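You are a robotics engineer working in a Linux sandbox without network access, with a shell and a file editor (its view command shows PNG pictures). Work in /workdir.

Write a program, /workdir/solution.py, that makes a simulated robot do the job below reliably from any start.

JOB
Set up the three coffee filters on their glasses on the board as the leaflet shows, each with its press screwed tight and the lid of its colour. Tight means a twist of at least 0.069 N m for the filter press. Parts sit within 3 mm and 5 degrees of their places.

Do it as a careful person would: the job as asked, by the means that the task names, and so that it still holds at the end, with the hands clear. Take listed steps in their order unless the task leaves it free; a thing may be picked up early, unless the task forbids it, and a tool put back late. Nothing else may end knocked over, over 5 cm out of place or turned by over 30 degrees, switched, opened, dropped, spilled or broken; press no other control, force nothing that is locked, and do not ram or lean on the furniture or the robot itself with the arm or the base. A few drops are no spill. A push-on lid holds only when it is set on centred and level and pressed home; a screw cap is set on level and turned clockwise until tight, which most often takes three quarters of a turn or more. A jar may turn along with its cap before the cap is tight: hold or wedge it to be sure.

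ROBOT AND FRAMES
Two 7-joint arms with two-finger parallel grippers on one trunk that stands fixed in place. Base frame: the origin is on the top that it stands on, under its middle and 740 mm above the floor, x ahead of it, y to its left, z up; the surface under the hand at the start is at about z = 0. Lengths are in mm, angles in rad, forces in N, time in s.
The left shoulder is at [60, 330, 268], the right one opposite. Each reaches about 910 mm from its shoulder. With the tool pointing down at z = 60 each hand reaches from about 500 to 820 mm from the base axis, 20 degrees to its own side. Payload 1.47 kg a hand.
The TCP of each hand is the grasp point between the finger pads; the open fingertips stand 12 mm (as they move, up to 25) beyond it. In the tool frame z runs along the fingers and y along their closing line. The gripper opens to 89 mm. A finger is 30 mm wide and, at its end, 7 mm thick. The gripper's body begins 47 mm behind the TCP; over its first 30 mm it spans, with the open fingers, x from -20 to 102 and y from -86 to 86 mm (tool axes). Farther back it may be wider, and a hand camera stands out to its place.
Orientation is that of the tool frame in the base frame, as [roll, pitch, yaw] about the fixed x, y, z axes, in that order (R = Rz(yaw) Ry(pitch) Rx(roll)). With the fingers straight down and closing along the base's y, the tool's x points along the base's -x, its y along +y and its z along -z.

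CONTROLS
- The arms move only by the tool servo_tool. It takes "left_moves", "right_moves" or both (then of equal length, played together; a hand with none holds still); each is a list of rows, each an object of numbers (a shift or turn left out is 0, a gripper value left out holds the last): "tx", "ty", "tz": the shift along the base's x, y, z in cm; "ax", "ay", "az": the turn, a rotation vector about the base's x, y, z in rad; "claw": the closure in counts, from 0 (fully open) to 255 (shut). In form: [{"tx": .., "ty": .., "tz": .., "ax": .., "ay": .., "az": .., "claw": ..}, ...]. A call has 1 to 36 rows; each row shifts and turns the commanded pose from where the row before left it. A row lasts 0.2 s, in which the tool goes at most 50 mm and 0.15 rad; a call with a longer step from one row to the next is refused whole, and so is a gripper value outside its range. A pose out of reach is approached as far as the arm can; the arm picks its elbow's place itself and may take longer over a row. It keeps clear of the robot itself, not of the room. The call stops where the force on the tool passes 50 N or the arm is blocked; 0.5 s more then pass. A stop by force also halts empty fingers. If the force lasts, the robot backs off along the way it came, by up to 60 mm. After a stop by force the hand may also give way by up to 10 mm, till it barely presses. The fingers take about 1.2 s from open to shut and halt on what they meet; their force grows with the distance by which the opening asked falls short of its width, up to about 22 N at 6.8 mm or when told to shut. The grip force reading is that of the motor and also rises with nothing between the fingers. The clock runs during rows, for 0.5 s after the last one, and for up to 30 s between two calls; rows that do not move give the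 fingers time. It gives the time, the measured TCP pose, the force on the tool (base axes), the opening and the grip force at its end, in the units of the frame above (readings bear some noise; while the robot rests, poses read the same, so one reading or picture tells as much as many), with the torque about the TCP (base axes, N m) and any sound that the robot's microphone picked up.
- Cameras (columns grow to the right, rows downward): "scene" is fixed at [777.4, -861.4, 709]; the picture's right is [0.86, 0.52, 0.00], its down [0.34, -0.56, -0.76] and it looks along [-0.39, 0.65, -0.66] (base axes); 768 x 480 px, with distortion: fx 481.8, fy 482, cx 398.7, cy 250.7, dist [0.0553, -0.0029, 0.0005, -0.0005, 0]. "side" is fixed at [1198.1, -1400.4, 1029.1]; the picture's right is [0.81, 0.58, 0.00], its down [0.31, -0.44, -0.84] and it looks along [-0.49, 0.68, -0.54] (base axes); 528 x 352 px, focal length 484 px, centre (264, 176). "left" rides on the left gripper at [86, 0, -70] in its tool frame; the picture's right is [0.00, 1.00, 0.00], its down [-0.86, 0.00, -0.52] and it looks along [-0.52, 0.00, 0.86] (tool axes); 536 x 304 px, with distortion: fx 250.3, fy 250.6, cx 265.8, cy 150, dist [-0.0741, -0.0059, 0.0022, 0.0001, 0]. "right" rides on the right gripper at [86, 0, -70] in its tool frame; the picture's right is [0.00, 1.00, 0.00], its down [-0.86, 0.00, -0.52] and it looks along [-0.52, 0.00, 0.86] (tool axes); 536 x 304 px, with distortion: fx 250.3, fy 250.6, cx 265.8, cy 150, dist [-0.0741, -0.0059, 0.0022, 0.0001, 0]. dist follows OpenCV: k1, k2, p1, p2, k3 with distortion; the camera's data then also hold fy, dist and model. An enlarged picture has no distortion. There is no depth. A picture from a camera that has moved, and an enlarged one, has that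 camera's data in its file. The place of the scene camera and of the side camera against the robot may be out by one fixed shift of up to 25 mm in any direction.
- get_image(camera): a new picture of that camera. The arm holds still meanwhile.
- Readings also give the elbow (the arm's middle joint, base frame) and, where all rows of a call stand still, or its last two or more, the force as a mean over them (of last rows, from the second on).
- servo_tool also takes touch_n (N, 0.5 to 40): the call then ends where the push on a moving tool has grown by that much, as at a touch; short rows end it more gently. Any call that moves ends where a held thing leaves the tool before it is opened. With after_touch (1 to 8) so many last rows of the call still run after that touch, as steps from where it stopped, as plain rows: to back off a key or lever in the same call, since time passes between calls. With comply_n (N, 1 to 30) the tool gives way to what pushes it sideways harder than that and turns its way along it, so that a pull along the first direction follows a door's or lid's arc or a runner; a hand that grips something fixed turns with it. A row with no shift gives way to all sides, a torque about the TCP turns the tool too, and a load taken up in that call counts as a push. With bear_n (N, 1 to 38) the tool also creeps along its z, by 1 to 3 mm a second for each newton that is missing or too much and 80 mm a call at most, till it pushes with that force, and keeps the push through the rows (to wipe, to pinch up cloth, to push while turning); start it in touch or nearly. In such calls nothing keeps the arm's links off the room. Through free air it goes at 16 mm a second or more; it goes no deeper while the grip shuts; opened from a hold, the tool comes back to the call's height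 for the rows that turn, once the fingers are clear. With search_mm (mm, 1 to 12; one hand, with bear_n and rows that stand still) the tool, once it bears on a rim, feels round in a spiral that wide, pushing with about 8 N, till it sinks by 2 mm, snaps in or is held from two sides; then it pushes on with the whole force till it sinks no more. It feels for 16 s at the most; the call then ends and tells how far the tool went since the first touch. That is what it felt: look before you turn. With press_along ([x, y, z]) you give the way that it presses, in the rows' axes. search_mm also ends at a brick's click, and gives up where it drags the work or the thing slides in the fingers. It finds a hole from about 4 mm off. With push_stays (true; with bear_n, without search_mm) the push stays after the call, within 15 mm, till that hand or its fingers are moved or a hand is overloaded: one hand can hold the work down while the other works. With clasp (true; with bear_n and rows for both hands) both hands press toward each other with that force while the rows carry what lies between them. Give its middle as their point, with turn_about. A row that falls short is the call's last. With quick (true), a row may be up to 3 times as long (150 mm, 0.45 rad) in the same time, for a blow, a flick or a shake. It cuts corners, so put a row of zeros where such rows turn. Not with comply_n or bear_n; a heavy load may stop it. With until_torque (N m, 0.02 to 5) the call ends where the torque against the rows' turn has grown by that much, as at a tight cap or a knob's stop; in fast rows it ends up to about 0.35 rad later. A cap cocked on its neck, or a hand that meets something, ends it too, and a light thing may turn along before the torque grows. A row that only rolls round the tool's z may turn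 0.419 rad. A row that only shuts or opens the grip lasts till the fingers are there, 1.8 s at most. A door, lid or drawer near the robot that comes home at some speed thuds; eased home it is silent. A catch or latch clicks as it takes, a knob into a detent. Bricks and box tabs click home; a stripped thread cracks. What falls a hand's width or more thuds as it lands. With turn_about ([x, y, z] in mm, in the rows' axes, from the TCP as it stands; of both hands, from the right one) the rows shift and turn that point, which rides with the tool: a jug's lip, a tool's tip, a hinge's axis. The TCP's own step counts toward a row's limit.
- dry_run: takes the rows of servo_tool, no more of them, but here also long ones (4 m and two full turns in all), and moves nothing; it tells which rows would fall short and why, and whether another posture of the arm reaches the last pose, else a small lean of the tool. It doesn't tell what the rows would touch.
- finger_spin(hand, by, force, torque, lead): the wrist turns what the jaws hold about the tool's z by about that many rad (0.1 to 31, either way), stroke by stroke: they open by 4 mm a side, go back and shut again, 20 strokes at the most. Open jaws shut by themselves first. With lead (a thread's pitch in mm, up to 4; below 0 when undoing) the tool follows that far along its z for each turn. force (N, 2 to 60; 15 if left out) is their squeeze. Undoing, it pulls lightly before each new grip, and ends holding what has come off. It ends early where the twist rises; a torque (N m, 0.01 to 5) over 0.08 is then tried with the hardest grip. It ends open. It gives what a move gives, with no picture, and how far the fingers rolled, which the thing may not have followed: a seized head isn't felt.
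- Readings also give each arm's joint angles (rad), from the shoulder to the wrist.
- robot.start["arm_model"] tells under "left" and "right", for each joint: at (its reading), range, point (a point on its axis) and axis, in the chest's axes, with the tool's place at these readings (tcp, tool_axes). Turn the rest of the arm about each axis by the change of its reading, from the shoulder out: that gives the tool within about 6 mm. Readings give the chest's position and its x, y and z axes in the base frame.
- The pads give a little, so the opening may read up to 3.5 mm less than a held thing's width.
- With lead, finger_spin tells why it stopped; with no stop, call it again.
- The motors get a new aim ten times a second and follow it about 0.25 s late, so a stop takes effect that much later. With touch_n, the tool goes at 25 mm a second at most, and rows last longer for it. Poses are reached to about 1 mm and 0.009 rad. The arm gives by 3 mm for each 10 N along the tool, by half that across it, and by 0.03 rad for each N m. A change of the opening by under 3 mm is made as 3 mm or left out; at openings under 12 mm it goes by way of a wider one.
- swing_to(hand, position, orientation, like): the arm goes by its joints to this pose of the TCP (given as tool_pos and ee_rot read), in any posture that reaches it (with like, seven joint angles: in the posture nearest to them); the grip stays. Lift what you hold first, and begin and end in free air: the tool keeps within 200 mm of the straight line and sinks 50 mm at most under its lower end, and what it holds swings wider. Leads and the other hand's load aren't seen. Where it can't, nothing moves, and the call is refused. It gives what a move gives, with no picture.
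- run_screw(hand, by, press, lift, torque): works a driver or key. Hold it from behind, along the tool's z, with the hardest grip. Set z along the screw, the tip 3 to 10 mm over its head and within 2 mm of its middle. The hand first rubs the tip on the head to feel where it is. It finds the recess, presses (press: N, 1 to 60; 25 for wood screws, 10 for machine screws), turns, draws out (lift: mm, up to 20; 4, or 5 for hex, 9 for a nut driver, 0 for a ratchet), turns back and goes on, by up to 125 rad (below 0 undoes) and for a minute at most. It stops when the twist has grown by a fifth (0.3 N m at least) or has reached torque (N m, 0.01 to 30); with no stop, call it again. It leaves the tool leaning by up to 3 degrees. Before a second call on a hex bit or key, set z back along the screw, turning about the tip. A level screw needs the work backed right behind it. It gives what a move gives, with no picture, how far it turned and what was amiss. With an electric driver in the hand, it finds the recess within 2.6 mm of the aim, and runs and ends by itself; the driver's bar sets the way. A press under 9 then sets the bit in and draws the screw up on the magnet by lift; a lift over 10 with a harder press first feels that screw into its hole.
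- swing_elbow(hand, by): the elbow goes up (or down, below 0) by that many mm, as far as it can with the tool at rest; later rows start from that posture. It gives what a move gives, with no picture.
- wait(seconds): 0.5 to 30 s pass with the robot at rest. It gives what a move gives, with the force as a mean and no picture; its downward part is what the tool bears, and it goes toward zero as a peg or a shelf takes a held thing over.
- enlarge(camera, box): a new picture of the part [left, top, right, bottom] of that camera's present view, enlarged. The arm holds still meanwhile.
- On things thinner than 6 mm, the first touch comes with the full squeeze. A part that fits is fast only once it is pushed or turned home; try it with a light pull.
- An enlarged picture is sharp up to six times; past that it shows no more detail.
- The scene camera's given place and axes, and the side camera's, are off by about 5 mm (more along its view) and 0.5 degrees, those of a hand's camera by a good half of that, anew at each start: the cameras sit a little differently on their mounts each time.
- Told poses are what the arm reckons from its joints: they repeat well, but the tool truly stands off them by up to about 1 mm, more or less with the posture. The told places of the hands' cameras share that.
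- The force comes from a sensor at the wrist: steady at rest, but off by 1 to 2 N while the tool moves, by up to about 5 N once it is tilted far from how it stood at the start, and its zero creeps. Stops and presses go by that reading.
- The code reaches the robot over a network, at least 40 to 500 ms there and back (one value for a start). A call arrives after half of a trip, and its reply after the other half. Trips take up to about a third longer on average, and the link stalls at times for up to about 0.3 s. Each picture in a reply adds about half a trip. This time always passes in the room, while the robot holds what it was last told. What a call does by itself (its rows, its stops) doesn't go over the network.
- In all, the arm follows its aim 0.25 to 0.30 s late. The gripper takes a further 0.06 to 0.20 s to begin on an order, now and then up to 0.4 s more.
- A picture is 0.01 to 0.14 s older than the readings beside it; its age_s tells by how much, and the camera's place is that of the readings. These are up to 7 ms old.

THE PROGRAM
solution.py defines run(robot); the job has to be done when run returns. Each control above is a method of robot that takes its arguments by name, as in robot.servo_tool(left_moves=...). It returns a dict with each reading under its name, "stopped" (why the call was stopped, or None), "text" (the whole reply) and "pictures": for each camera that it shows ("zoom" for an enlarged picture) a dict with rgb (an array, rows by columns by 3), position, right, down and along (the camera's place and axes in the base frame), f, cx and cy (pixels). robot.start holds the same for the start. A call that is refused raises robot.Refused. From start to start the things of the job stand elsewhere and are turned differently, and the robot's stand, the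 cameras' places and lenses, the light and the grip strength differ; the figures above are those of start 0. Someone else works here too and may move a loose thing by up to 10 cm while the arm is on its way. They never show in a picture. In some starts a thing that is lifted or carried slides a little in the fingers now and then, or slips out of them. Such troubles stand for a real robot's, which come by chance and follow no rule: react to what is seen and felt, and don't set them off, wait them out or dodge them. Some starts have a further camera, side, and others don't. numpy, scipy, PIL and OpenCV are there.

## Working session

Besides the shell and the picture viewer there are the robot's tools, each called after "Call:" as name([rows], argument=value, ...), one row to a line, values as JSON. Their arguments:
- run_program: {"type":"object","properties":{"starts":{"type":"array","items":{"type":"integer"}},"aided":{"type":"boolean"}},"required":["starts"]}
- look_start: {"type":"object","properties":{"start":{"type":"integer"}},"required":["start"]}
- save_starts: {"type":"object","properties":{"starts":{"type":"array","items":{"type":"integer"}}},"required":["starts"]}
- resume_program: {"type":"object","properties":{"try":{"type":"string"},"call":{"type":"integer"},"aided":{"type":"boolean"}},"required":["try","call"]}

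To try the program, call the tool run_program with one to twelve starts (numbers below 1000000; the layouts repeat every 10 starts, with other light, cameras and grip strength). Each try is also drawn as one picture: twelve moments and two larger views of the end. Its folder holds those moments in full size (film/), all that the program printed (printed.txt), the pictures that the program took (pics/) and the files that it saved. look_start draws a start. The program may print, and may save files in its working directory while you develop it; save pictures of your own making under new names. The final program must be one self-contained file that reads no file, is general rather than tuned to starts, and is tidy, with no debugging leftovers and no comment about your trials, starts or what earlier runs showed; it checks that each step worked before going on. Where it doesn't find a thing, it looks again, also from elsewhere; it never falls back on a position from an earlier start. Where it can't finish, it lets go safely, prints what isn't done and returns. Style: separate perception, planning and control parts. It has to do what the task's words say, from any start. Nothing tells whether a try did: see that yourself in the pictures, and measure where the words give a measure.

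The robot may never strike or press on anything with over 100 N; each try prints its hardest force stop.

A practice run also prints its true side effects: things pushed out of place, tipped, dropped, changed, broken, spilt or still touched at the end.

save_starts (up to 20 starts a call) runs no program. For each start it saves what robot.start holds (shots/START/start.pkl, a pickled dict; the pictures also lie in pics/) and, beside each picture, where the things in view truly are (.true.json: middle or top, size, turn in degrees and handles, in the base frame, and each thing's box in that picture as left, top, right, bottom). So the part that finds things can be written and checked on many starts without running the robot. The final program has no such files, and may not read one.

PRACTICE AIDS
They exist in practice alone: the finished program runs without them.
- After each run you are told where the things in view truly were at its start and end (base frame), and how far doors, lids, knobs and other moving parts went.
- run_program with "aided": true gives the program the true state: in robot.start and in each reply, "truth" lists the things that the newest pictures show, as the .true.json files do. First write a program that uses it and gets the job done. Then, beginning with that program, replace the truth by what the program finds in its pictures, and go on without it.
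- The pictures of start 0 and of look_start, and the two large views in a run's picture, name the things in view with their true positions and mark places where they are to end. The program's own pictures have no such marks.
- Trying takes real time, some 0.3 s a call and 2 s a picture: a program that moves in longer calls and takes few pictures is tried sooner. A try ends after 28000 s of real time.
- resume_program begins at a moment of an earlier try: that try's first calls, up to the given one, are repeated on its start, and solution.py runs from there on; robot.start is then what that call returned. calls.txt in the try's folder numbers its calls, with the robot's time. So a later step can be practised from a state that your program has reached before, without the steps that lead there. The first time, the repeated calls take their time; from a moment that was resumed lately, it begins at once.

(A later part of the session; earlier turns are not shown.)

```bash
cd /workdir && cat src/50_plan.py src/60_hand.py
```

```text
# ======================================================================================
# Planning: what is known, and the postures for looking, moving parts and turning
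# ======================================================================================

@dataclass(eq=False)
class Station:
    """One ring of the board, followed in stack by the parts that stand in it."""
    stack: list
    colour: str = ""
    tight: bool = False
    turned: float = 0.0         # how far the press has been turned
    sunk: float = 0.0           # and how far it has gone down

    @property
    def ring(self):
        return self.stack[0]

    @property
    def socket(self):
        """The thing whose rim the next part goes into."""
        return [thing for thing in self.stack if thing.shape is not PRESS][-1]

    def holds(self, shape):
        return any(thing.shape is shape for thing in self.stack)

    def seat(self, shape):
        """Where the foot of the next part belongs."""
        return np.append(self.socket.foot[:2], shape.seat)


@dataclass
class World:
    table: np.ndarray           # corners of the table as far as it has been seen
    open_air: np.ndarray        # points that the robot filled at the start
    leaflet: Leaflet = None
    stations: list = field(default_factory=list)
    loose: list = field(default_factory=list)
    unknown_below: float = 280  # up to this height there may be things that have not been found yet

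    def wall(self):
        """A wall may stand along any edge of the table, till the leaflet shows which is the far one."""
        yaws = np.arange(72) * np.pi / 36
        if self.leaflet:
            yaws = self.leaflet.yaw + np.pi / 2 + np.linspace(-0.5, 0.5, 21)
        outward = heading(yaws)
        limits = (np.vstack([self.table, self.open_air]) @ outward.T).max(0) + 15
        return lambda p: (limits - p @ outward.T).min(-1)

    def tall_bodies(self):
        return MAST + self.leaflet_stand()

    def leaflet_stand(self):
        if not self.leaflet:
            return []
        leaflet, height = self.leaflet, LEAFLET_SLANT * np.cos(LEAFLET_LEAN)
        stand = box(leaflet.foot + leaflet.back * LEAFLET_DEPTH / 2, leaflet.yaw,
                    np.array([LEAFLET_WIDTH / 2 + 4, LEAFLET_DEPTH / 2 + 8, height + 6]))
        return [intersection(stand, half_space(leaflet.foot + 6 * leaflet.normal, leaflet.normal))]

    def board(self):
        if not self.stations:
            return []
        first, last = self.stations[0].ring.foot, self.stations[-1].ring.foot
        return [box((first + last) / 2 * FLAT, np.arctan2(*(last - first)[1::-1]), np.append(BOARD_HALF, RING.seat))]

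    def bodies(self, without=()):
        things = [body for thing in self.things() if thing not in without for body in solid(thing)]
        fixed = [widened(body, 6) for body in MAST + [self.wall(), half_space(UP * self.unknown_below, UP)]]
        return self.leaflet_stand() + self.board() + things + fixed

    def things(self):
        return self.loose + [thing for station in self.stations for thing in station.stack]


@dataclass
class Hold:
    """How a part sits between the pads: the hand's tilt when the part is upright, and its foot (tool frame)."""
    shape: Shape
    tilt: float
    foot: np.ndarray

    @classmethod
    def planned(cls, shape, tilt):
        """The part's axis crosses the pads near their lowest corner, which stays at its lowest grip."""
        up = np.array([np.sin(tilt), 0, -np.cos(tilt)])
        tip = fingertip_reach(shape.width)
        aside = -np.tanh(tilt / 0.3) * (7 if shape.grip_depth < 10 else 0)
        crossing = np.array([aside, 0, tip - shape.grip_depth])
        corner = np.array([-15 * np.sign(tilt), 0, tip])
        return cls(shape, tilt, crossing - up * ((crossing - corner) @ up + shape.lowest_grip))

    @classmethod
    def of(cls, thing, position, axes):
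        x, _, z = thing.axis @ axes
        return cls(thing.shape, np.arctan2(x, -z), (thing.foot - position) @ axes)

    @property
    def axis(self):
        return np.array([np.sin(self.tilt), 0, -np.cos(self.tilt)])

    def tool_pose(self, foot, yaw):
        """Where the tool is when the part stands upright on this point."""
        axes = tool_axes(yaw, self.tilt)
        return foot - axes @ self.foot, axes

    def thing(self, colour, position, axes):
        return Thing(self.shape, colour, position + axes @ self.foot, axes @ self.axis)

    def spheres(self):
        points = skin(Thing(self.shape, "", self.foot, self.axis))
        return np.column_stack([points, np.full(len(points), 3.0)])


def solid(thing):
    """Bodies that cover a thing."""
    if thing.axis[2] > 0.98:
        return [upright_cylinder(thing.foot, radius, thing.foot[2] + top) for radius, top in thing.shape.hull]
    return [capsule(thing.at(12), thing.at(thing.shape.height - 12), thing.shape.radius + 3)]


def skin(thing):
    """Points all over a thing's outer side."""
    heights = np.linspace(1, thing.shape.height - 1, 4)
    radii = np.array([max(r for r, top in thing.shape.hull if top >= z) for z in heights])
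    around = heading(np.arange(10) * np.pi / 5) @ frame_along(thing.axis).T
    return (thing.at(heights)[:, None] + radii[:, None, None] * around).reshape(-1, 3)


@dataclass
class Pick:
    side: str
    part: Thing
    hold: Hold
    yaw: float
    posture: np.ndarray     # from where the hand looks, and then goes in along its fingers
    lift: np.ndarray
    lifted: np.ndarray      # the posture after that lift
    merit: float


@dataclass
class Place:
    yaw: float
    posture: np.ndarray     # from where the hand sees both the part and its seat
    hover: float            # the height of the part's foot over the other stacks
    merit: float


class Planner:
    SWIVELS = (0.0, 0.6, -0.6, 1.2, -1.2)
    TILTS = np.radians([0, 15, 30, -15, 42, 52, -30, 62])
    AMPLE = 22.0            # clearance beyond which more is no gain
    LEAST = -3.0            # the covering spheres stand off the real hand by more than this
    BETWEEN_ARMS = 55.0     # the robot refuses to bring its arms closer

    def __init__(self, world, arms):
        self.world, self.arms = world, arms
        self.failures = Counter()       # by hand and tilt, in the present step

    def other_arm(self, side, posture, margin=0.0):
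        arm = self.arms[other(side)]
        centres, radii = arm.bulk(posture[None])
        links = [balls(centres[0], radii), capsule(arm.shoulder - 20 * UP, arm.shoulder, BASE_RADIUS)]
        return [widened(body, margin) for body in links] + [upright_cylinder(arm.shoulder, BASE_RADIUS + margin / 4, BASE_TOP)]

    def space(self, side, other_posture, gap=FULL_GAP, hold=None, without=()):
        bodies = self.world.bodies(without) + self.other_arm(side, other_posture, self.BETWEEN_ARMS)
        return Space(self.arms[side], bodies, gap, hold.spheres() if hold else None)

    def postures(self, side, position, axes, swivels=SWIVELS):
        """Postures for some of these poses, and the index of the pose for each."""
        arm = self.arms[side]
        index = np.repeat(np.arange(len(axes)), len(swivels))
        position = np.broadcast_to(position, (len(axes), 3))
        q, found = arm.solve(position[index], axes[index], np.tile(swivels, len(axes)))
        q, index = q[found], index[found]
        agile = arm.agility(q) > 0.035 if len(q) else []
        return q[agile], index[agile]

    def merit(self, clearance, q, start):
        """Room counts most; then a short way, a plain elbow and a wrist far from its stops."""
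        merit = (np.minimum(clearance, self.AMPLE) - 0.7 * travel(start, q) - 1.5 * np.abs(q[:, 2])
                 - 6 * np.maximum(np.abs(q[:, 6]) - 2.4, 0) - 2 * np.maximum(np.abs(q[:, 4]) - 1.2, 0))
        return np.where(clearance >= self.LEAST, merit, -np.inf)

    def rest(self, side, posture):
        """A posture that leaves the table to the other arm."""
        arm, partner = self.arms[side], self.arms[other(side)]
        q = arm.raised(np.radians(np.arange(-132, 133, 12)), np.clip(posture[6], -2, 2))
        centres, radii = arm.bulk(q)
        crowding = 0
        for thing in self.world.things():
            above = thing.foot * FLAT + 480 * UP
            work = [capsule(partner.shoulder + 280 * UP, above, 0), capsule(above, thing.foot, 0)]
            crowding += np.maximum(260 - (distance_to(work, centres) - radii).min(1), 0) ** 2 / 1000
        room = Space(arm, self.world.bodies()).clearance(q)
        return q[np.argmax(20 * np.minimum(room, 35) - crowding - 3 * travel(posture, q))]

    def viewpoints(self, side, other_posture, targets, distance, tilts):
        """Free postures that aim the camera at one of the targets, with the camera's places and axes."""
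        index, yaw, tilt = lattice(np.arange(len(targets)), np.arange(12) * np.pi / 6, tilts).T
        axes, targets = tool_axes(yaw, tilt), targets[index.astype(int)]
        cameras = targets - distance * axes @ CAMERA_AXES[2]
        q, which = self.postures(side, cameras - axes @ CAMERA_IN_TOOL, axes, (0.0, 0.7, -0.7))
        if len(q):
            good = self.space(side, other_posture).clearance(q) > 25
            good &= self.in_sight(side, other_posture, cameras[which], targets[which])
            q, which = q[good], which[good]
        return q, cameras[which], CAMERA_AXES @ axes[which].transpose(0, 2, 1)

    def in_sight(self, side, other_posture, cameras, points):
        blocks = (self.world.tall_bodies() + self.other_arm(side, other_posture)
                  + [upright_cylinder(self.arms[side].shoulder, BASE_RADIUS, BASE_TOP)])
        shares = np.linspace(0.1, 0.92, 11)[:, None]
        rays = cameras[..., None, :] + shares * (points - cameras)[..., None, :]
        return distance_to(blocks, rays).min(-1) > 8

    def pick(self, side, start, other_posture, part, tilt):
        """The best way for this hand to take a standing part with this tilt, or None."""
        hold, shape = Hold.planned(part.shape, tilt), part.shape
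        yaws = np.radians(np.arange(0, 360, 12))
        position, axes = hold.tool_pose(part.foot, yaws)
        q, which = self.postures(side, position, axes)
        space = self.space(side, other_posture, open_gap(shape), without=[part])
        if len(q):
            free = space.clearance(q) >= self.LEAST
            q, which = q[free], which[free]
        if not len(q):
            return None
        fingers = axes[which][:, :, 2]
        backed, room = space.slide(q, -approach_length(hold) * fingers)
        lifts = np.stack([np.broadcast_to(LIFT * UP, fingers.shape), -LIFT * fingers])
        path = skin(part) + UNSEAT * UP + np.linspace(0, 1, 7)[:, None, None, None, None] * lifts[:, :, None]
        loaded = distance_to(space.bodies, path).min((0, 3))
        lifted, lift_room = map(np.stack, zip(*(space.slide(q, UNSEAT * UP + lift, 25) for lift in lifts)))
        lift_room = np.where(loaded >= min(loaded[:, 0].max() - 1, 5), lift_room, -99) + [[0.5], [0]]
        merit = self.merit(np.minimum(room, lift_room.max(0)), backed, start)
        best = np.argmax(merit)
        if merit[best] == -np.inf:
            return None
        way = lift_room[:, best].argmax(), best
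        return Pick(side, part, hold, yaws[which[best]], backed[best], lifts[way], lifted[way], merit[best])

    def place(self, side, start, other_posture, hold, seat, below=(), without=()):
        """The best way to set the held part on this seat, or None. below is the stack under it."""
        yaws = np.radians(np.arange(0, 360, 12))
        position, axes = hold.tool_pose(seat, yaws)
        q, which = self.postures(side, position, axes)
        space = self.space(side, other_posture, release_gap(hold.shape), without=[*below, *without])
        if len(q):
            free = space.clearance(q) >= self.LEAST
            q, which = q[free], which[free]
        if not len(q):
            return None
        tops = [thing.top[2] for station in self.world.stations for thing in station.stack]
        hover = max(max(tops) + 28, seat[2] + 60)
        q, room = space.slide(q, (hover - seat[2]) * UP, 20)
        camera = (CAMERA_IN_TOOL - hold.foot) @ tool_axes(0, hold.tilt).T + hover * UP
        sight = tool_axes(0, hold.tilt) @ [-np.sin(0.25), 0, np.cos(0.25)]
        target = below[-1].top[2] if below else seat[2]
        aside = np.clip(camera[0] + sight[0] / sight[2] * (target - camera[2]), 0, 110)
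        q, more_room = space.slide(q, -aside * heading(yaws[which]), 25)
        loaded = self.space(side, other_posture, hold.shape.width, hold, without).clearance(q)
        merit = self.merit(np.minimum.reduce([room, more_room, loaded]), q, start)
        best = np.argmax(merit)
        return Place(yaws[which[best]], q[best], hover, merit[best]) if merit[best] > -np.inf else None

    def transfer(self, moves, starts, rests, busy):
        """Of these (part, station) pairs, the one to do next and its pick; or None.

        starts and rests give each arm's present and resting posture; busy is the arm that worked last.
        """
        best, best_merit = None, -np.inf
        for part, station in moves:
            for tilt in self.TILTS:
                for side in (busy, other(busy)):
                    penalty = 6 * abs(tilt) + 2 * (side != busy) + 15 * self.failures[side, tilt]
                    if self.AMPLE - penalty - 3 <= best_merit:
                        continue
                    pick = self.pick(side, starts[side], rests[other(side)], part, tilt)
                    place = pick and self.place(side, pick.lifted, rests[other(side)], pick.hold,
                                                station.seat(part.shape), station.stack, [part])
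                    merit = min(pick.merit, place.merit) - penalty if place else -np.inf
                    if merit > best_merit:
                        merit -= 0.5 * self.detours(starts[side], rests[other(side)], pick, place)
                    if merit > best_merit:
                        best, best_merit = (pick, station), merit
            if best_merit > 8:
                break
        return best

    def detours(self, start, other_posture, pick, place):
        """How many corners the ways to the part and on to its place have."""
        shape = pick.part.shape
        empty = self.space(pick.side, other_posture, open_gap(shape))
        loaded = self.space(pick.side, other_posture, shape.width, pick.hold, [pick.part])
        there = empty.route(start, pick.posture)
        on = there and loaded.route(pick.lifted, place.posture)
        return len(there + on) - 2 if on else np.inf

    def turning(self, side, start, other_posture, station):
        """A posture over the press's knob, the tool's yaw there, and how far it can turn clockwise."""
        step = 0.2
        yaws = np.arange(-np.pi, np.pi, step)
        working = station.stack[-1].top + fingertip_reach(0) * UP
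        q, which = self.postures(side, working, tool_axes(yaws, 0))
        if not len(q):
            return None
        arm, space = self.arms[side], self.space(side, other_posture, 0, without=station.stack)
        above, room = space.slide(q, TURNING_HOVER * UP, 20)
        able, stroke = room > 12, np.zeros(len(q))
        for i in range(1, 24):
            q, there = arm.follow(q, working, tool_axes(yaws[which] - i * step, 0), 2)
            able &= there & (np.abs(q[:, 6]) < 2.75) & arm.within_limits(q) & (space.clearance(q) > 12)
            stroke += step * able
        merit = self.merit(room, above, start) + 8 * stroke
        best = np.argmax(np.where(stroke > 0.7, merit, -np.inf))
        return (above[best], yaws[which[best]], stroke[best]) if stroke[best] > 0.7 else None


UNSEAT, LIFT, TURNING_HOVER = 12.0, 70.0, 40.0


def other(side):
    return HANDS[side == HANDS[0]]


def travel(start, q):
    return np.abs((q - start) * JOINT_WEIGHTS).max(-1)


def open_gap(shape):
    return shape.width + 17


def release_gap(shape):
    return shape.width + 14


def standoff(hold):
    """How far back along its fingers the hand must be for the fingertips to be clear of the part."""
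    points = skin(Thing(hold.shape, "", hold.foot, hold.axis))
    return fingertip_reach(open_gap(hold.shape)) - points[np.abs(points[:, 0]) < 20, 2].min() + 8


def approach_length(hold):
    return standoff(hold) + 35


# ======================================================================================
# Control: one arm with its gripper and camera
# ======================================================================================

class Trouble(Exception):
    """A step did not work out as planned."""


class Hand:
    MOST_ROWS = 36
    SAG_DOWN, SAG_OUT, SAG_LEAN = 0.7, 0.17, 0.0008     # mm and rad for each newton of a downward push

    def __init__(self, robot, side, readings):
        self.robot, self.side, self.readings = robot, side, readings
        self.arm = Arm(robot.start["arm_model"][side], np.array(robot.start["chest position"], float))
        self.mount_error = np.zeros(6)
        self.lens = robot.start["pictures"][side]
        self.aim, self.aim_axes = self.position, self.axes      # the commanded pose, which rows start from

    def reading(self, name):
        return np.array(self.readings[f"{self.side}_{name}"], float)

    @property
    def posture(self):
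        return self.reading("joint angles")

    @property
    def position(self):
        return self.reading("tool_pos")

    @property
    def axes(self):
        return Rotation.from_euler("xyz", self.reading("ee_rot")).as_matrix()

    @property
    def gap(self):
        return float(self.reading("finger_gap"))

    def call(self, control, **arguments):
        try:
            reply = getattr(self.robot, control)(**arguments)
        except self.robot.Refused as refusal:
            raise Trouble(f"{control} was refused: {refusal}") from None
        self.readings.update(reply)
        return reply

    def servo(self, rows, **options):
        """Plays rows, each a shift and a turn. Returns why the arm stopped early, or None."""
        moves = [dict(zip(("tx", "ty", "tz", "ax", "ay", "az"), map(float, (*shift / 10, *rotation))))
                 for shift, rotation in rows]
        for first in range(0, len(moves), self.MOST_ROWS):
            chunk = {f"{self.side}_moves": moves[first:first + self.MOST_ROWS]}
            if stopped := self.call("servo_tool", **chunk, **options)["stopped"]:
                break
        for shift, rotation in rows:
            self.aim, self.aim_axes = self.aim + shift, turn(rotation) @ self.aim_axes
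        self.review_aim()
        return stopped

    def review_aim(self):
        """The reading scatters about the commanded pose; it is trusted only where the two clearly part."""
        off = self.position - self.aim
        self.aim = self.aim + np.where(np.abs(off) > 1.8, off, 0)
        if np.linalg.norm(turn_between(self.aim_axes, self.axes)) > 0.02:
            self.aim_axes = self.axes

    def rows_to(self, position, axes, speed):
        shift = position - self.aim
        rotation = np.zeros(3) if axes is None else turn_between(self.aim_axes, axes)
        count = int(max(np.linalg.norm(shift) / (0.2 * speed), np.linalg.norm(rotation) / 0.1)) + 1
        return [(shift / count, rotation / count)] * count

    def glide(self, position, axes=None, speed=100):
        """Goes straight to a pose through free air."""
        stopped = self.servo(self.rows_to(position, axes, speed))
        if stopped or np.linalg.norm(position - self.position) > 6:
            raise Trouble(f"the {self.side} hand did not arrive: {stopped or 'out of reach'}")

    def back_off(self):
        """Draws back along the fingers and upward, as far as that is easy."""
        self.servo(self.rows_to(self.position + 30 * (UP - self.axes[:, 2]), None, 60), touch_n=8)

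    def feel(self, position, force, speed):
        """Goes straight toward a point. Returns whether it touched something on the way."""
        stopped = self.servo(self.rows_to(position, None, speed), touch_n=force)
        if stopped and "as much as was asked" not in stopped:
            raise Trouble(f"the {self.side} hand was stopped: {stopped}")
        return bool(stopped)

    def swing(self, route):
        """Goes by straight joint paths through these postures, and comes to rest."""
        for posture in route:
            self.swing_to(posture)
        if route:
            self.call("wait", seconds=0.5)
            self.review_aim()

    def swing_to(self, posture):
        """A stretch that the robot refuses as a whole is done in halves."""
        position, axes = self.arm.pose(posture)
        try:
            stopped = self.call("swing_to", hand=self.side, position=position.tolist(), like=posture.tolist(),
                                orientation=Rotation.from_matrix(axes).as_euler("xyz").tolist())["stopped"]
        except Trouble:
            if travel(self.posture, posture) < 0.2:
                return self.glide(position, axes)
            self.swing_to((self.posture + posture) / 2)
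            return self.swing_to(posture)
        self.aim, self.aim_axes = (self.position, self.axes) if stopped else (position, axes)
        if stopped:
            raise Trouble(f"the {self.side} arm was stopped: {stopped}")

    def set_gap(self, gap):
        gap = min(gap, FULL_GAP)
        if abs(gap - self.gap) > 2:
            self.call("servo_tool", **{f"{self.side}_moves": [{"claw": round(255 * (1 - gap / FULL_GAP))}]})

    def picture(self):
        return View(self.call("get_image", camera=self.side)["pictures"][self.side], self.mount_error)

    def close_up(self, points):
        """An enlarged picture of these points."""
        right, down, along = CAMERA_AXES @ self.axes.T
        whole = View({**self.lens, "position": self.position + self.axes @ CAMERA_IN_TOOL,
                      "right": right, "down": down, "along": along}, self.mount_error)
        pixels = np.clip(whole.project(points), 0, whole.size)
        low, high = pixels.min(0), pixels.max(0)
        if min(high - low) < 16:
            return self.picture()
        reply = self.call("enlarge", camera=self.side, box=[int(x) for x in (*low, *high)])
        return View(reply["pictures"]["zoom"], self.mount_error)

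    def fingers(self):
        """The hand's body as far as its own camera may see it."""
        spheres = hand_spheres(self.gap)
        spheres = spheres[(spheres[:, 0] < 40) & (spheres[:, 2] > -90)]
        return balls(self.position + spheres[:, :3] @ self.axes.T, spheres[:, 3])

    def press_and_turn(self, point, force, angle, step, torque):
        """From a light touch at this point, presses down, turns clockwise and eases off again.

        Returns how far it turned and whether the twist grew by this torque. The arm sags and leans
        outward under the push, so the push grows in stages and the tool is steered back each time.
        """
        still, steered, righted = np.zeros((3, 3))
        inward = unit((self.arm.shoulder - point) * FLAT)
        stages = int(np.ceil(force / 9))
        for stage in range(1, stages + 1 + (stages > 1)):
            more = (stage <= stages) * force / stages * inward
            shift = (point - self.position) * FLAT + self.SAG_OUT * more
            rotation = (stages > 1) * np.cross(self.axes[:, 2], self.SAG_LEAN * more - UP)
            self.servo([(shift / 2, rotation / 2)] * 2 + [(still, still)], bear_n=force * min(stage / stages, 1))
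            steered, righted = steered + shift, righted + rotation
        before, count = self.axes, int(np.ceil(angle / step))
        stopped = self.servo([(still, -angle / count * turn(righted) @ UP)] * count, bear_n=force, until_torque=torque)
        if stopped and "torque" not in stopped:
            raise Trouble(f"the {self.side} hand was stopped: {stopped}")
        turned = (0.3 - turn_between(before, self.axes)[2]) % (2 * np.pi) - 0.3
        if not stopped:
            self.servo([((self.SAG_DOWN * force * UP - steered) / 3, -righted / 3)] * 3)
        return turned, bool(stopped)

    def roll_back(self, position, angle):
        count = int(abs(angle) / 0.4) + 1
        self.glide(position)
        self.servo([(np.zeros(3), angle / count * UP)] * count)
```

```bash
cd /workdir && cat src/70_cell.py src/80_job.py
```

```text
# ======================================================================================
# Control: both arms in the room
# ======================================================================================

class Team:
    """Moves the hands among the known things and takes their pictures."""

    def __init__(self, robot):
        readings = dict(robot.start)
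        self.hands = {side: Hand(robot, side, readings) for side in HANDS}
        self.busy = HANDS[0]
        filled = []
        for hand in self.hands.values():
            centres, radii = hand.arm.bulk(hand.posture[None])
            filled.append(centres[0, :, None] + radii[:, None, None] * heading(np.arange(12) * np.pi / 6))
        table = table_outline([View(picture) for picture in robot.start["pictures"].values()])
        self.world = World(table, np.reshape(filled, (-1, 3)))
        self.planner = Planner(self.world, {side: hand.arm for side, hand in self.hands.items()})

    def partner(self, hand):
        return self.hands[other(hand.side)]

    def postures(self):
        return {side: hand.posture for side, hand in self.hands.items()}

    def rests(self):
        return {side: self.planner.rest(side, hand.posture) for side, hand in self.hands.items()}

    def route(self, hand, posture, hold=None):
        space = self.planner.space(hand.side, self.partner(hand).posture, hand.gap, hold)
        return [] if travel(hand.posture, posture) < 0.03 else space.route(hand.posture, posture)

    def go(self, hand, posture, hold=None):
        route = self.route(hand, posture, hold)
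        if route is None:
            raise Trouble(f"the {hand.side} arm has no free way")
        hand.swing(route)

    def engage(self, side, rests):
        """Gives the table to this hand."""
        self.busy = side
        self.go(self.hands[other(side)], rests[other(side)])
        return self.hands[side]

    def rise(self, height):
        for hand in self.hands.values():
            if hand.position[2] < height:
                hand.glide(hand.position * FLAT + height * UP)

    def picture(self, hand):
        """A wide view in which all but the table and its loose things is masked."""
        view = hand.picture()
        view.shade([hand.fingers(), upright_cylinder(hand.arm.shoulder, BASE_RADIUS, BASE_TOP), *MAST,
                    *self.planner.other_arm(hand.side, self.partner(hand).posture)])
        return view

    def close_up(self, hand, thing, behind=(), held=None):
        """An enlarged view of a thing, in which what may hide it is masked."""
        view = hand.close_up(thing.middle + 1.35 * (skin(thing) - thing.middle))
        near = [another for another in self.world.things() if another is not thing and another not in behind
                and np.linalg.norm(another.foot - thing.foot) < 160]
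        bodies = [hand.fingers(), *MAST, *(body for another in near for body in solid(another))]
        if held:
            heights = np.linspace(0, held.shape.height, 9)
            bodies.append(balls(held.at(heights), held.shape.radius_at(np.clip(heights, 1, heights[-1] - 1))))
        view.shade(bodies)
        return view


class Survey:
    """Finds the leaflet, the board and the parts with the hands' cameras."""
    TILTS = np.radians([10, 31, 52])

    def __init__(self, team):
        self.team, self.world = team, team.world
        self.views = []

    def look(self, hands, targets, distance, gain, tilts=TILTS):
        """A view from the reachable place that gain(cameras, axes, side) rates best."""
        options = []
        for hand in hands:
            q, cameras, axes = self.team.planner.viewpoints(
                hand.side, self.team.partner(hand).posture, np.atleast_2d(targets), distance, tilts)
            if len(q):
                merits = gain(cameras, axes, hand.side) - 0.08 * travel(hand.posture, q) - 0.1 * np.abs(q[:, 2])
                options += [(merit, hand, posture) for merit, posture in zip(merits, q)]
        for _, hand, posture in sorted(options, key=lambda option: -option[0])[:8]:
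            if (route := self.team.route(hand, posture)) is not None:
                hand.set_gap(FULL_GAP)
                hand.swing(route)
                self.views.append(self.team.picture(hand))
                return self.views[-1]
        return None

    def explore(self, ground, need):
        """Looks at those points of the table that need it most, and lowers their need."""
        def shown(cameras, axes):
            local = (ground - cameras[:, None]) @ axes.transpose(0, 2, 1)
            x, y = local[..., 0] / local[..., 2], local[..., 1] / local[..., 2]
            near = np.linalg.norm(ground - cameras[:, None], axis=-1) < 1.5 * cameras[:, None, 2]
            return (np.abs(x) < 0.85) & (y > -0.52) & (y < 0.25) & near & (local[..., 2] > 0)

        def gain(cameras, axes, side):
            worth = shown(cameras, axes) * need
            merit, partner = worth.sum(1) / 3, self.team.hands[other(side)]
            for i in np.argsort(-merit)[:40]:
                seen = np.nonzero(worth[i])[0]
                merit[i] = need[seen] @ self.team.planner.in_sight(side, partner.posture, cameras[i], ground[seen])
            return merit / np.sort(need)[-250:].sum() * 3

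        targets, left = [], need.copy()
        for _ in range(8):
            targets.append(ground[np.argmax(left)])
            left *= np.linalg.norm(ground - targets[-1], axis=1) > 130
        view = self.look(self.team.hands.values(), np.array(targets), 300 + max(self.world.unknown_below, 120), gain)
        need *= np.where(shown(view.position[None], view.axes[None])[0] & view.sees(ground), 0.3, 0.9) if view else (
            np.where(left > 0, 1, 0.3))
        return view

    def table_points(self):
        ground = ground_grid(30).reshape(-1, 3)
        return ground[within(self.world.table, ground, 20)]

    def locate(self, pattern, facing, accept):
        """A pattern's pose, from a view of its own. facing(pose) gives the point to aim at and its normal."""
        ground = self.table_points()
        need, tried = np.ones(len(ground)), []
        for attempt in range(12):
            scene = View(self.team.hands[self.team.busy].call("get_image", camera="scene")["pictures"]["scene"])
            pose, score = max((pattern.find(views) for views in ([scene], self.views) if views), key=lambda f: f[1])
            if score < 0.3 or attempt % 3 == 2:
                self.explore(ground, need)
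                continue
            point, normal = facing(pose)

            def gain(cameras, axes, _):
                return -axes[:, 2] @ normal - sum(np.linalg.norm(cameras - place, axis=1) < 120 for place in tried)

            view = self.look(self.team.hands.values(), point, 400, gain, np.radians([-30, -10, 10, 31, 52]))
            if view:
                tried.append(view.position)
                pose, score = pattern.find([view])
                if score > 0.45 and (result := accept(view, pose)):
                    return result
        raise Trouble("the leaflet or the board was not found")

    def find_leaflet(self):
        """Returns the colours that the leaflet shows, from its left to its right."""
        def facing(pose):
            self.world.leaflet = Leaflet(pose * FLAT, pose[2])
            return self.world.leaflet.at(40, 110), self.world.leaflet.normal

        def accept(view, pose):
            facing(pose)
            return read_colours(view, self.world.leaflet)

        colours = self.locate(LEAFLET_PATTERN, facing, accept)
        self.world.unknown_below = GLASS.height + 10
        for view in self.views:
            view.shade(self.world.tall_bodies())
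        return colours

    def find_board(self, colours):
        def accept(view, pose):
            along = heading(pose[2]) * np.sign(np.cos(pose[2] - self.world.leaflet.yaw))
            rings = [measure(view, Thing(RING, "gold", pose * FLAT + i * RING_SPACING * along + RING.seat * UP), 12)
                     for i in (-1, 0, 1)]
            return all(rings) and rings

        rings = self.locate(BOARD_PATTERN, lambda pose: (pose * FLAT + RING.seat * UP, UP), accept)
        self.world.stations = [Station([ring], colour) for ring, colour in zip(rings, colours)]

    def calibrate(self, side):
        """Mends one camera's place from views of the rings that differ as much as they can."""
        hand, views = self.team.engage(side, self.team.rests()), []
        rings = [station.ring for station in self.world.stations]

        def gain(cameras, axes, _):
            apart = [np.linalg.norm(turn_between(view.axes, axes), axis=1) for view in views]
            return np.min(apart + [np.full(len(axes), 1.4)], 0)

        for distance in (300, 210, 210, 300, 210, 260, 260, 350, 350):
            views += filter(None, [self.look([hand], rings[1].top, distance, gain, np.radians([0, 31, 55]))])
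            if len(views) >= 5 and (found := calibrate(views, rings)):
                for station, ring in zip(self.world.stations, found):
                    station.stack[0] = ring
                return
        raise Trouble(f"the {side} camera could not be calibrated on the board")

    def mask(self, view):
        stacks = [body for station in self.world.stations for thing in station.stack for body in solid(thing)]
        view.shade(self.world.tall_bodies() + self.world.board() + stacks)
        return view

    def find_parts(self):
        """Looks over the table till every part that is not yet in place has been seen well."""
        world = self.world
        wanted = Counter((shape, station.colour if (shape, station.colour) in KINDS else "pale")
                         for station in world.stations for shape in STEPS if not station.holds(shape))
        ground, chart = self.table_points(), Chart(world.table)
        need = 0.02 + np.exp(-np.sum((ground - world.stations[1].ring.foot) ** 2, 1) / 450 ** 2)
        world.unknown_below = GLASS.height + 10
        for _ in range(16):
            while self.views:
                chart.add(self.mask(self.views.pop()))
            missing, world.loose = wanted.copy(), []
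            need = np.minimum(need, 0.3 ** chart.looks_at(ground))
            for thing, score, looks in chart.parts():
                if missing[thing.shape, thing.colour] <= 0:
                    continue
                if score > 0.5 and looks > 1.4:
                    missing[thing.shape, thing.colour] -= 1
                    world.loose.append(thing)
                elif looks < 2.5:
                    need[np.argmin(np.linalg.norm(ground - thing.foot, axis=1))] += 30 * score ** 2
            if not +missing:
                break
            self.explore(ground, need)
        world.unknown_below = 0

    def unchanged(self, hand):
        """Whether a fresh view from this hand shows the loose things where they are believed to be."""
        chart = Chart(self.world.table)
        chart.add(self.mask(self.team.picture(hand)))
        seen = chart.parts(0.2)
        for thing, score, looks in seen:
            if score > 0.6 and not any(np.linalg.norm(thing.foot - known.foot) < 16 for known in self.world.loose):
                return False
        return all(chart.looks_at(known.foot) < 0.9 or any(overlap(thing, known) for thing, _, _ in seen)
                   for known in self.world.loose)


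# ======================================================================================
# The job
# ======================================================================================

@dataclass
class Load:
    """A part in a hand: its hold at the grasp, and the hold that the picture suggested at that moment."""
    hand: Hand
    part: Thing
    hold: Hold
    looked: Hold
    match: float


def see_hold(view, hold, reach):
    """The hold that a hand's picture of its own load suggests, and how well it matches."""
    position, axes = tool_pose_of(view)
    x, y, z = axes.T
    pads = position + (fingertip_reach(hold.shape.width) - hold.shape.grip_depth) * z
    found, match = fit(view, hold.thing("", position, axes), [(x, reach), (y, 1), (z, reach)], [(y, 0.025 * reach)], pads)
    return Hold.of(found, position, axes), match


class Job:
    MOST_SETBACKS = 4
    RUN_FORCE, TIGHT_FORCES, TIGHT_TORQUE = 9, (27, 32, 36), 0.12
    THREAD_TURN = 2.98 * 2 * np.pi

    def __init__(self, robot):
        self.team = Team(robot)
        self.world, self.planner, self.survey = self.team.world, self.team.planner, Survey(self.team)
        self.load = None

    def run(self):
        self.team.rise(380)
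        self.survey.find_board(self.survey.find_leaflet())
        for side in HANDS:
            self.survey.calibrate(side)
        self.survey.find_parts()
        setbacks = 0
        while step := self.next_step():
            try:
                step()
                setbacks = 0
                self.planner.failures.clear()
            except Trouble as trouble:
                setbacks += 1
                print(f"Setback: {trouble}")
                if setbacks > self.MOST_SETBACKS:
                    raise
                self.let_go()
                self.survey.find_parts()

    def next_step(self):
        """The leaflet's order: all glasses, all cups, all presses, each screwed tight, then all lids."""
        for shape in STEPS:
            for station in self.world.stations:
                if shape is PRESS and station.holds(PRESS) and not station.tight:
                    return partial(self.screw, station)
            if waiting := [station for station in self.world.stations if not station.holds(shape)]:
                return partial(self.transfer, shape, waiting)
        return None

    def transfer(self, shape, stations):
        """Sets one part of this shape in its place; far parts and far stations come first."""
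        def remoteness(thing):
            return -min(np.linalg.norm(thing.foot - hand.arm.shoulder) for hand in self.team.hands.values())

        parts = sorted((part for part in self.world.loose if part.shape is shape), key=remoteness)
        moves = [(part, station) for station in sorted(stations, key=lambda station: remoteness(station.ring))
                 for part in parts if part.colour in ("pale", station.colour)]
        if not moves:
            raise Trouble(f"a {shape.name} is missing")
        rests = self.team.rests()
        plan = self.planner.transfer(moves, self.team.postures(), rests, self.team.busy)
        if not plan:
            raise Trouble(f"no {shape.name} can be reached")
        pick, station = plan
        self.planner.failures[pick.side, pick.hold.tilt] += 1
        hand = self.team.engage(pick.side, rests)
        self.take(hand, pick)
        self.put(station)

    def take(self, hand, pick):
        part, hold = pick.part, pick.hold

        def aim(reach):
            found = measure(self.team.close_up(hand, part), part, reach)
            if not found:
                raise Trouble(f"the {part} is not where it was")
            part.foot = found.foot
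            return hold.tool_pose(part.foot, pick.yaw)

        hand.set_gap(open_gap(part.shape))
        self.team.go(hand, pick.posture)
        if not self.survey.unchanged(hand):
            raise Trouble("things on the table have moved")
        position, axes = hold.tool_pose(part.foot, pick.yaw)
        hand.glide(position - standoff(hold) * axes[:, 2], axes)
        position, axes = aim(12)
        hand.glide(position - standoff(hold) * axes[:, 2])
        if hand.feel(position, 5, 25):
            raise Trouble(f"the fingers met something on the way to the {part}")
        position, axes = aim(6)
        if np.linalg.norm(position - hand.position) > 1.2:
            hand.glide(position)
        hand.set_gap(0)
        if abs(hand.gap - part.shape.width) > 3:
            raise Trouble(f"the {part} is not between the fingers as it should be")
        view = self.team.close_up(hand, part)
        hold = Hold.of(measure(view, part, 3) or part, *tool_pose_of(view))
        self.load = Load(hand, part, hold, *see_hold(view, hold, 2))
        self.world.loose.remove(part)
        hand.glide(hand.aim + UNSEAT * UP, speed=40)
        hand.glide(hand.aim + pick.lift)

    def present_hold(self):
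        """The hold at the grasp, moved by as much as the part has since slid in the picture."""
        load = self.load
        hand, hold = load.hand, load.hold
        if abs(hand.gap - hold.shape.width) > 4:
            raise Trouble(f"the {load.part} has slipped out")
        view = self.team.close_up(hand, hold.thing("", hand.position, hand.axes))
        looks, match = see_hold(view, load.looked, 2)
        if match < 0.85 * load.match:
            looks, match = max((looks, match), see_hold(view, load.looked, 10), key=lambda found: found[1])
        if match < 0.6 * load.match:
            raise Trouble(f"the {load.part} cannot be made out in the fingers")
        slid, tipped = looks.foot - load.looked.foot, looks.tilt - load.looked.tilt
        if np.linalg.norm(slid * [1, 0, 0.7]) < 1.2 and abs(tipped) < 0.03:
            return hold
        return Hold(hold.shape, hold.tilt + tipped, hold.foot + slid * [1, 0, 1])

    def put(self, station):
        hand, part, hold = self.load.hand, self.load.part, self.load.hold
        shape, socket = part.shape, station.socket
        place = self.planner.place(hand.side, hand.posture, self.team.partner(hand).posture, hold,
                                   station.seat(shape), station.stack)
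        if not place:
            raise Trouble(f"the {part} cannot be brought to its place")
        self.team.go(hand, place.posture, hold)
        lookout = hand.position
        for _ in range(3):
            hold = self.present_hold()
            held = hold.thing("", hand.position, hand.axes)
            found = measure(self.team.close_up(hand, socket, station.stack, held), socket, 7)
            if not found:
                raise Trouble(f"the {socket} is not where it was")
            socket.foot = found.foot
            position, axes = hold.tool_pose(station.seat(shape), place.yaw)
            above = position + (place.hover - shape.seat) * UP
            hand.glide(above, axes)
            hand.glide(position + (socket.top[2] - shape.seat + 6) * UP, axes, 70)
            touched = hand.feel(position - 6 * UP, 3, 10)
            if touched and abs(hand.position[2] - position[2]) < 3:
                break
            hand.glide(above)
            hand.glide(lookout)
        else:
            raise Trouble(f"the {part} does not go into its place")
        hand.set_gap(release_gap(shape))
        self.load = None
        station.stack.append(replace(part, foot=station.seat(shape)))
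        hand.glide(above)
        self.check_top(hand, station)

    def check_top(self, hand, station):
        top = station.stack[-1]
        behind = [] if top.shape is PRESS else station.stack
        found = measure(self.team.close_up(hand, top, behind), top, 6)
        if not found or np.linalg.norm(found.foot - top.foot) > 3:
            raise Trouble(f"the {top} does not sit in its place")
        top.foot = found.foot

    def screw(self, station):
        """Runs the press down its thread and tightens it, with the shut fingertips on its knob.

        The push that drives the knob also keeps the cup from turning along on its glass.
        """
        rests, press = self.team.rests(), station.stack[-1]
        plans = [(side, self.planner.turning(side, self.team.hands[side].posture, rests[other(side)], station))
                 for side in (self.team.busy, other(self.team.busy))]
        side, plan = max(plans, key=lambda entry: min(entry[1][2], 3) if entry[1] else 0)
        if not plan:
            raise Trouble("no hand can turn this press")
        hand, (posture, yaw, stroke) = self.team.engage(side, rests), plan
        hand.set_gap(0)
        self.team.go(hand, posture)
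        cup = measure(self.team.close_up(hand, station.socket, station.stack), station.socket, 7)
        if not cup:
            raise Trouble(f"the {station.socket} is not where it was")
        press.foot = np.append(cup.foot[:2], PRESS.seat)
        knob = press.top + fingertip_reach(0) * UP
        poised, heights = (knob + 4 * UP, tool_axes(yaw, 0)), []

        def work(force, angle, step):
            """One stroke; whether the twist ended it."""
            if not heights or np.linalg.norm((hand.position - knob) * FLAT) > 1.2:
                hand.glide(*poised)
            if not hand.feel(knob - 8 * UP, 3, 10):
                raise Trouble("the press's knob was not felt")
            heights.append(hand.position[2])
            turned, firm = hand.press_and_turn(knob, force, min(angle, stroke), step, self.TIGHT_TORQUE)
            station.turned += max(turned, 0.3)
            station.sunk += heights[-2:][0] - heights[-1]
            hand.roll_back(poised[0], turned)
            return firm

        for force in self.TIGHT_FORCES:
            goal = max(self.THREAD_TURN, station.turned + np.pi)
            while station.turned < goal - 0.1:
                work(self.RUN_FORCE, goal - station.turned, 0.35)
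            if work(force, 1.5, 0.14) and station.sunk > 1.2:
                station.tight = True
                break
        hand.glide(knob + TURNING_HOVER * UP)
        if not station.tight:
            raise Trouble("the press does not come tight")

    def let_go(self):
        """Sets down what is held and gets the hand clear."""
        hand = self.team.hands[self.team.busy]
        if self.load and hand.gap > self.load.part.shape.width / 2:
            self.set_down()
        self.load = None
        hand.set_gap(max(hand.gap + 10, 30))
        hand.back_off()

    def set_down(self):
        """Puts the held part back where it came from."""
        hand, part, hold = self.load.hand, self.load.part, self.load.hold
        hand.back_off()
        place = self.planner.place(hand.side, hand.posture, self.team.partner(hand).posture, hold, part.foot * FLAT)
        if not place:
            raise Trouble(f"the {part} cannot be set down")
        self.team.go(hand, place.posture, hold)
        position, axes = hold.tool_pose(part.foot * FLAT, place.yaw)
        hand.glide(position + place.hover * UP, axes)
        hand.glide(position + 20 * UP)
        hand.feel(position - 12 * UP, 3, 15)

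    def clear_away(self):
        self.team.engage(other(self.team.busy), self.team.rests())


def run(robot):
    job = Job(robot)
    try:
        job.run()
    except Trouble as trouble:
        print(f"Stopped: {trouble}")
    job.clear_away()
```

```bash
cd /workdir && cat dev/hook.py dev/x_drop.py dev/lib.py dev/ed.py build.sh dev/brief.sh; ls dev runs/032_start20 | head -80
```

```text
# ---- development logging ----
import builtins, pickle, time, traceback, sys
np.set_printoptions(precision=1, suppress=True, linewidth=220)
OUT = open('out.txt', 'w'); LOG = []; STATE = {'t': 0, 'truth': [], 'n': 0}; FITS = []; T0 = time.process_time()
def log(*a): builtins.print('%3d %5.1f' % (STATE['n'], STATE['t']), *a, file=OUT, flush=True)
def print(*a): log('PRINT', *a); builtins.print('t=%.0f' % STATE['t'], *a)
_call = Hand.call
def call(self, control, **k):
    STATE['n'] += 1
    try: r = _call(self, control, **k)
    except Trouble as e: log('REFUSED', e, k, self.posture.round(2).tolist()); raise
    STATE['t'] = r.get('time_s', STATE['t'])
    if 'truth' in r and control in ('get_image', 'enlarge'): STATE['truth'] = r['truth']
    LOG.append((self.side, control, k, {a: b for a, b in r.items() if a != 'pictures'}))
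    if control in ('servo_tool', 'swing_to'):
        extra = [l for l in r['text'].split('\n') if not l.startswith(('left', 'right', 'chest', 'time_s', 'stopped'))]
        log('  ', self.side[0], control[:5], {a: b for a, b in k.items() if a.endswith(('_n', 'torque'))} or '', self.position, 'F', self.reading('ft_force'), 'Tz %.2f' % self.reading('wrist_torque')[2], 'gap', self.gap, (r['stopped'] or '')[:110], extra or '')
    return r
Hand.call = call
def true_of(thing):
    c = [t for t in STATE['truth'] if t['name'].endswith(thing.shape.name)]
    if not c: return ''
    t = min(c, key=lambda t: np.linalg.norm(np.array(t['centre']) - thing.middle))
    return 'err %s tilt %s' % (thing.middle - t['centre'], t['tilt'])
_fit = fit
def fit(view, thing, shifts, tilts=(), pivot=None):
    f, m = _fit(view, thing, shifts, tilts, pivot)
    if thing.shape is not RING or view.lens[0] == 0: log('fit', 'HELD' if tilts else '', thing, 'moved', f.foot - thing.foot, 'tilt %.1f' % np.degrees(np.arccos(min(1, f.axis[2]))), 'match %.2f' % m, true_of(f))
    FITS.append(dict(n=STATE['n'], view={a: b for a, b in vars(view).items() if a not in ('rgb', 'light', 'paint')} | {'mount_error': view.mount_error.copy()}, shape=thing.shape.name, foot=thing.foot, axis=thing.axis, found=(f.foot, f.axis), match=m, shifts=shifts, tilts=tilts, pivot=pivot, truth=STATE['truth']))
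    return f, m
_cal = calibrate
def calibrate(views, rings):
    r = _cal(views, rings); e = views[0].mount_error
    log('calib', e[:3], np.degrees(e[3:]).round(2).tolist(), r and [x.foot[:2] for x in r], [t['centre'] for t in STATE['truth'] if 'board' in t['name']]); return r
calibrate_ = calibrate
def wrap_method(cls, name, after=None):
    f = getattr(cls, name)
    def g(self, *a, **k):
        log('>>', name, *[x for x in a if isinstance(x, (str, Thing))], 'cpu %.0f' % (time.process_time() - T0))
        r = f(self, *a, **k)
        if after: after(self, r, *a)
        return r
    setattr(cls, name, g)
wrap_method(Survey, 'find_leaflet', lambda s, r: log(r, s.world.leaflet))
wrap_method(Survey, 'find_board'); wrap_method(Survey, 'calibrate'); wrap_method(Survey, 'explore')
wrap_method(Survey, 'find_parts', lambda s, r: log('parts', [(str(t), t.foot[:2].tolist()) for t in s.world.loose]))
wrap_method(Job, 'transfer'); wrap_method(Job, 'put'); wrap_method(Job, 'screw'); wrap_method(Job, 'let_go'); wrap_method(Job, 'present_hold', lambda s, r: r is not s.load.hold and log('SLID', r.foot - s.load.hold.foot, np.degrees(r.tilt - s.load.hold.tilt)))
wrap_method(Job, 'take', lambda s, r, hand, pick: log('took', pick.part, hand.side, 'tilt %.0f merit %.0f' % (np.degrees(pick.hold.tilt), pick.merit)))
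_parts = Chart.parts
def parts(self, least=0.3):
    r = _parts(self, least); log('chart', ' | '.join('%s %d,%d %.2f/%.1f' % (t, *t.foot[:2], s, l) for t, s, l in r if s > 0.4)); return r
Chart.parts = parts
_run = run
def run(robot):
    try: _run(robot)
    except BaseException: log(traceback.format_exc()); raise
    finally:
        log('end cpu %.0f' % (time.process_time() - T0)); pickle.dump((LOG, FITS), open('log.pkl', 'wb'))
def run(robot):
    job = Job(robot); T, S, W, P = job.team, job.survey, job.world, job.planner
    T.rise(380); S.find_board(S.find_leaflet())
    for side in HANDS: S.calibrate(side)
    S.find_parts(); rng = np.random.default_rng(int(abs(W.stations[0].ring.foot[0])))
    spots = []
    for part in list(W.loose):
        try:
            rests = T.rests(); W.unknown_below = 0
            picks = [p for side in (T.busy, other(T.busy)) for t in (0,) if (p := P.pick(side, T.hands[side].posture, rests[other(side)], part, t))]
            if not picks or picks[0].merit < 10: continue
            pick = picks[0]; hand = T.engage(pick.side, rests); S.unchanged = lambda h: True
            job.take(hand, pick)
            yaw = np.arctan2(hand.axes[1, 0], hand.axes[0, 0]); tilt = np.radians(rng.uniform(55, 80))
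            q, ok = hand.arm.follow(hand.posture[None], hand.position, tool_axes(yaw, tilt / 2)[None], 20)
            q, ok = hand.arm.follow(q, hand.position, tool_axes(yaw, tilt)[None], 20)
            sp = P.space(hand.side, T.partner(hand).posture, 60)
            if not (ok[0] and hand.arm.within_limits(q)[0] and sp.clearance(q)[0] > 5): tilt = 0.3
            hand.glide(hand.position, tool_axes(yaw, tilt)); hand.set_gap(hand.gap + 20); r = hand.call('wait', seconds=2)
            job.load = None; spots.append(part)
            hand.glide(hand.position + 30 * UP, tool_axes(yaw, 0))
            builtins.print('dropped', part, 'tilt %.0f' % np.degrees(tilt))
        except Trouble as e:
            builtins.print('trouble', part, e); job.load = None; T.hands[T.busy].set_gap(80); T.hands[T.busy].back_off()
    data = []; W.loose = []; W.unknown_below = 85; S.views = []
    def keep(v, tag): data.append((tag, {a: b for a, b in vars(v).items() if a not in ('light', 'paint')}, STATE['truth']))
    ground = S.table_points(); need = 0.02 + np.exp(-np.sum((ground - W.stations[1].ring.foot) ** 2, 1) / 450 ** 2); truth = {}
    for i in range(10):
        v = S.explore(ground, need)
        if v:
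            keep(S.mask(v), 'wide')
            for t in STATE['truth']: truth[t['name'], tuple(np.round(np.array(t['centre']) / 8))] = t
    for t in truth.values():
        if t['name'] in ('leaflet', 'serving board'): continue
        builtins.print(t['name'], t['centre'], t['tilt'])
        if t['tilt'] < 5 and rng.random() < 0.6: continue
        c = np.array(t['centre']); seen = []
        for k in range(3):
            gain = lambda cams, axes, side: np.min([np.linalg.norm(cams - p, axis=1) / 200 for p in seen] + [np.ones(len(cams))], 0)
            v = S.look(T.hands.values(), c, 260, gain, np.radians([0, 31, 55]))
            if not v: continue
            hand = [h for h in T.hands.values() if h.mount_error is v.mount_error][0]; seen.append(v.position)
            keep(T.close_up(hand, Thing(replace(GLASS, hull=((45, 90),), outline=((45, 0), (45, 90))), '', c - 45 * UP)), t)
    pickle.dump((data, W.table, W.leaflet.foot, W.leaflet.yaw, [s.ring.foot for s in W.stations]), open('data.pkl', 'wb'))
import sys,glob,json,pickle,time,os
for f in sorted(glob.glob('/workdir/src/*.py')): exec(compile(open(f).read(),f,'exec'))
sys.path.insert(0,'/workdir/dev'); sys.path.insert(0,'/workdir/tmp')
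from layouts import truth
from mont import mont
np.set_printoptions(precision=2,suppress=True,linewidth=200)
def start(n): return pickle.load(open(f'/workdir/shots/{n}/start.pkl','rb'))
def loadview(f):
    p=json.load(open(f[:-4]+'.json')); p['rgb']=cv2.imread(f)[...,::-1].copy(); return View(p)
SH={'glass':GLASS,'cup':CUP,'press':PRESS,'lid':LID}
def as_thing(t):
    w=t['name'].split(); sh=SH.get(w[-1])
    return sh and Thing(sh,w[0] if w[0] in COLOURS else 'pale',np.array([*t['centre'][:2],t['foot_top_z'][0]],float))
def true_world(T,table,air):
    w=World(table,air,unknown_below=0)
    for t in T:
        c=np.array(t['centre'])*[1,1,0]; y=np.radians(t['yaw'])
        if t['name']=='leaflet': w.leaflet=Leaflet(c-96*heading(y+np.pi/2),y)
        elif t['name']=='serving board': w.stations=[Station([Thing(RING,'gold',c+UP*20+k*95*heading(y))],col) for k,col in zip((-1,0,1),COLOURS)]
        else: w.loose.append(as_thing(t))
    return w
def layout_truth(n):
    T={}
    for m in (n%10,n%10+10):
        for t in truth(m): T[(t['name'],tuple(np.round(np.array(t['centre'])/1)))]=t
    out=[]
    for t in T.values():
        if not any(u['name']==t['name'] and np.linalg.norm(np.subtract(u['centre'],t['centre']))<10 for u in out): out.append(t)
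    return out
def edit(p,*pairs):
    p='/workdir/src/'+p; s=open(p).read()
    for a,b in pairs:
        assert s.count(a)==1,(p,a,s.count(a))
        s=s.replace(a,b)
    open(p,'w').write(s)
def between(p,a,b,new):
    p='/workdir/src/'+p; s=open(p).read(); assert s.count(a)==1,(p,a,s.count(a)); i=s.index(a); j=s.index(b,i) if b else len(s)
    open(p,'w').write(s[:i]+new+s[j:])
#!/bin/bash
cd /workdir
if [ "$1" = final ]; then cat src/*.py > solution.py; else cat src/*.py dev/hook.py $1 > solution.py; fi
python3 -c "exec(compile(open('/workdir/solution.py').read().replace(\"open('out.txt', 'w')\",'None'),'s','exec'))" && wc -l solution.py
#!/bin/bash
for d in "$@"; do echo "== $d"; grep -E "took|SLID|leant|PRINT|REFUSED|Trace|Error|end cpu" $d/out.txt | cut -c1-150 | awk '/took/{printf "%s%s:%s/%s/%s ", $(NF-5), ($(NF-6)=="took"?"":"-" $(NF-6)), substr($(NF-4),1,1), $(NF-2), $NF; next} {print ""; print}' | grep -v '^$'; done
dev:
am3.py
base.py
brief.sh
cam0.py
col.py
dry.py
e1.py
e2.py
e3.py
e4.py
e5.py
e6.py
e7.py
e8.py
e9.py
ed.py
exp.py
feas.py
follow.py
hook.py
kin0.py
layouts.py
lib.py
map.py
moved.py
screwlog.py
showfit.py
swings.py
tight.py
why.py
why2.py
x_drop.py
x_tight.py

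runs/032_start20:
calls.txt
data.pkl
film
film.png
out.txt
pics
printed.txt
solution.py
```

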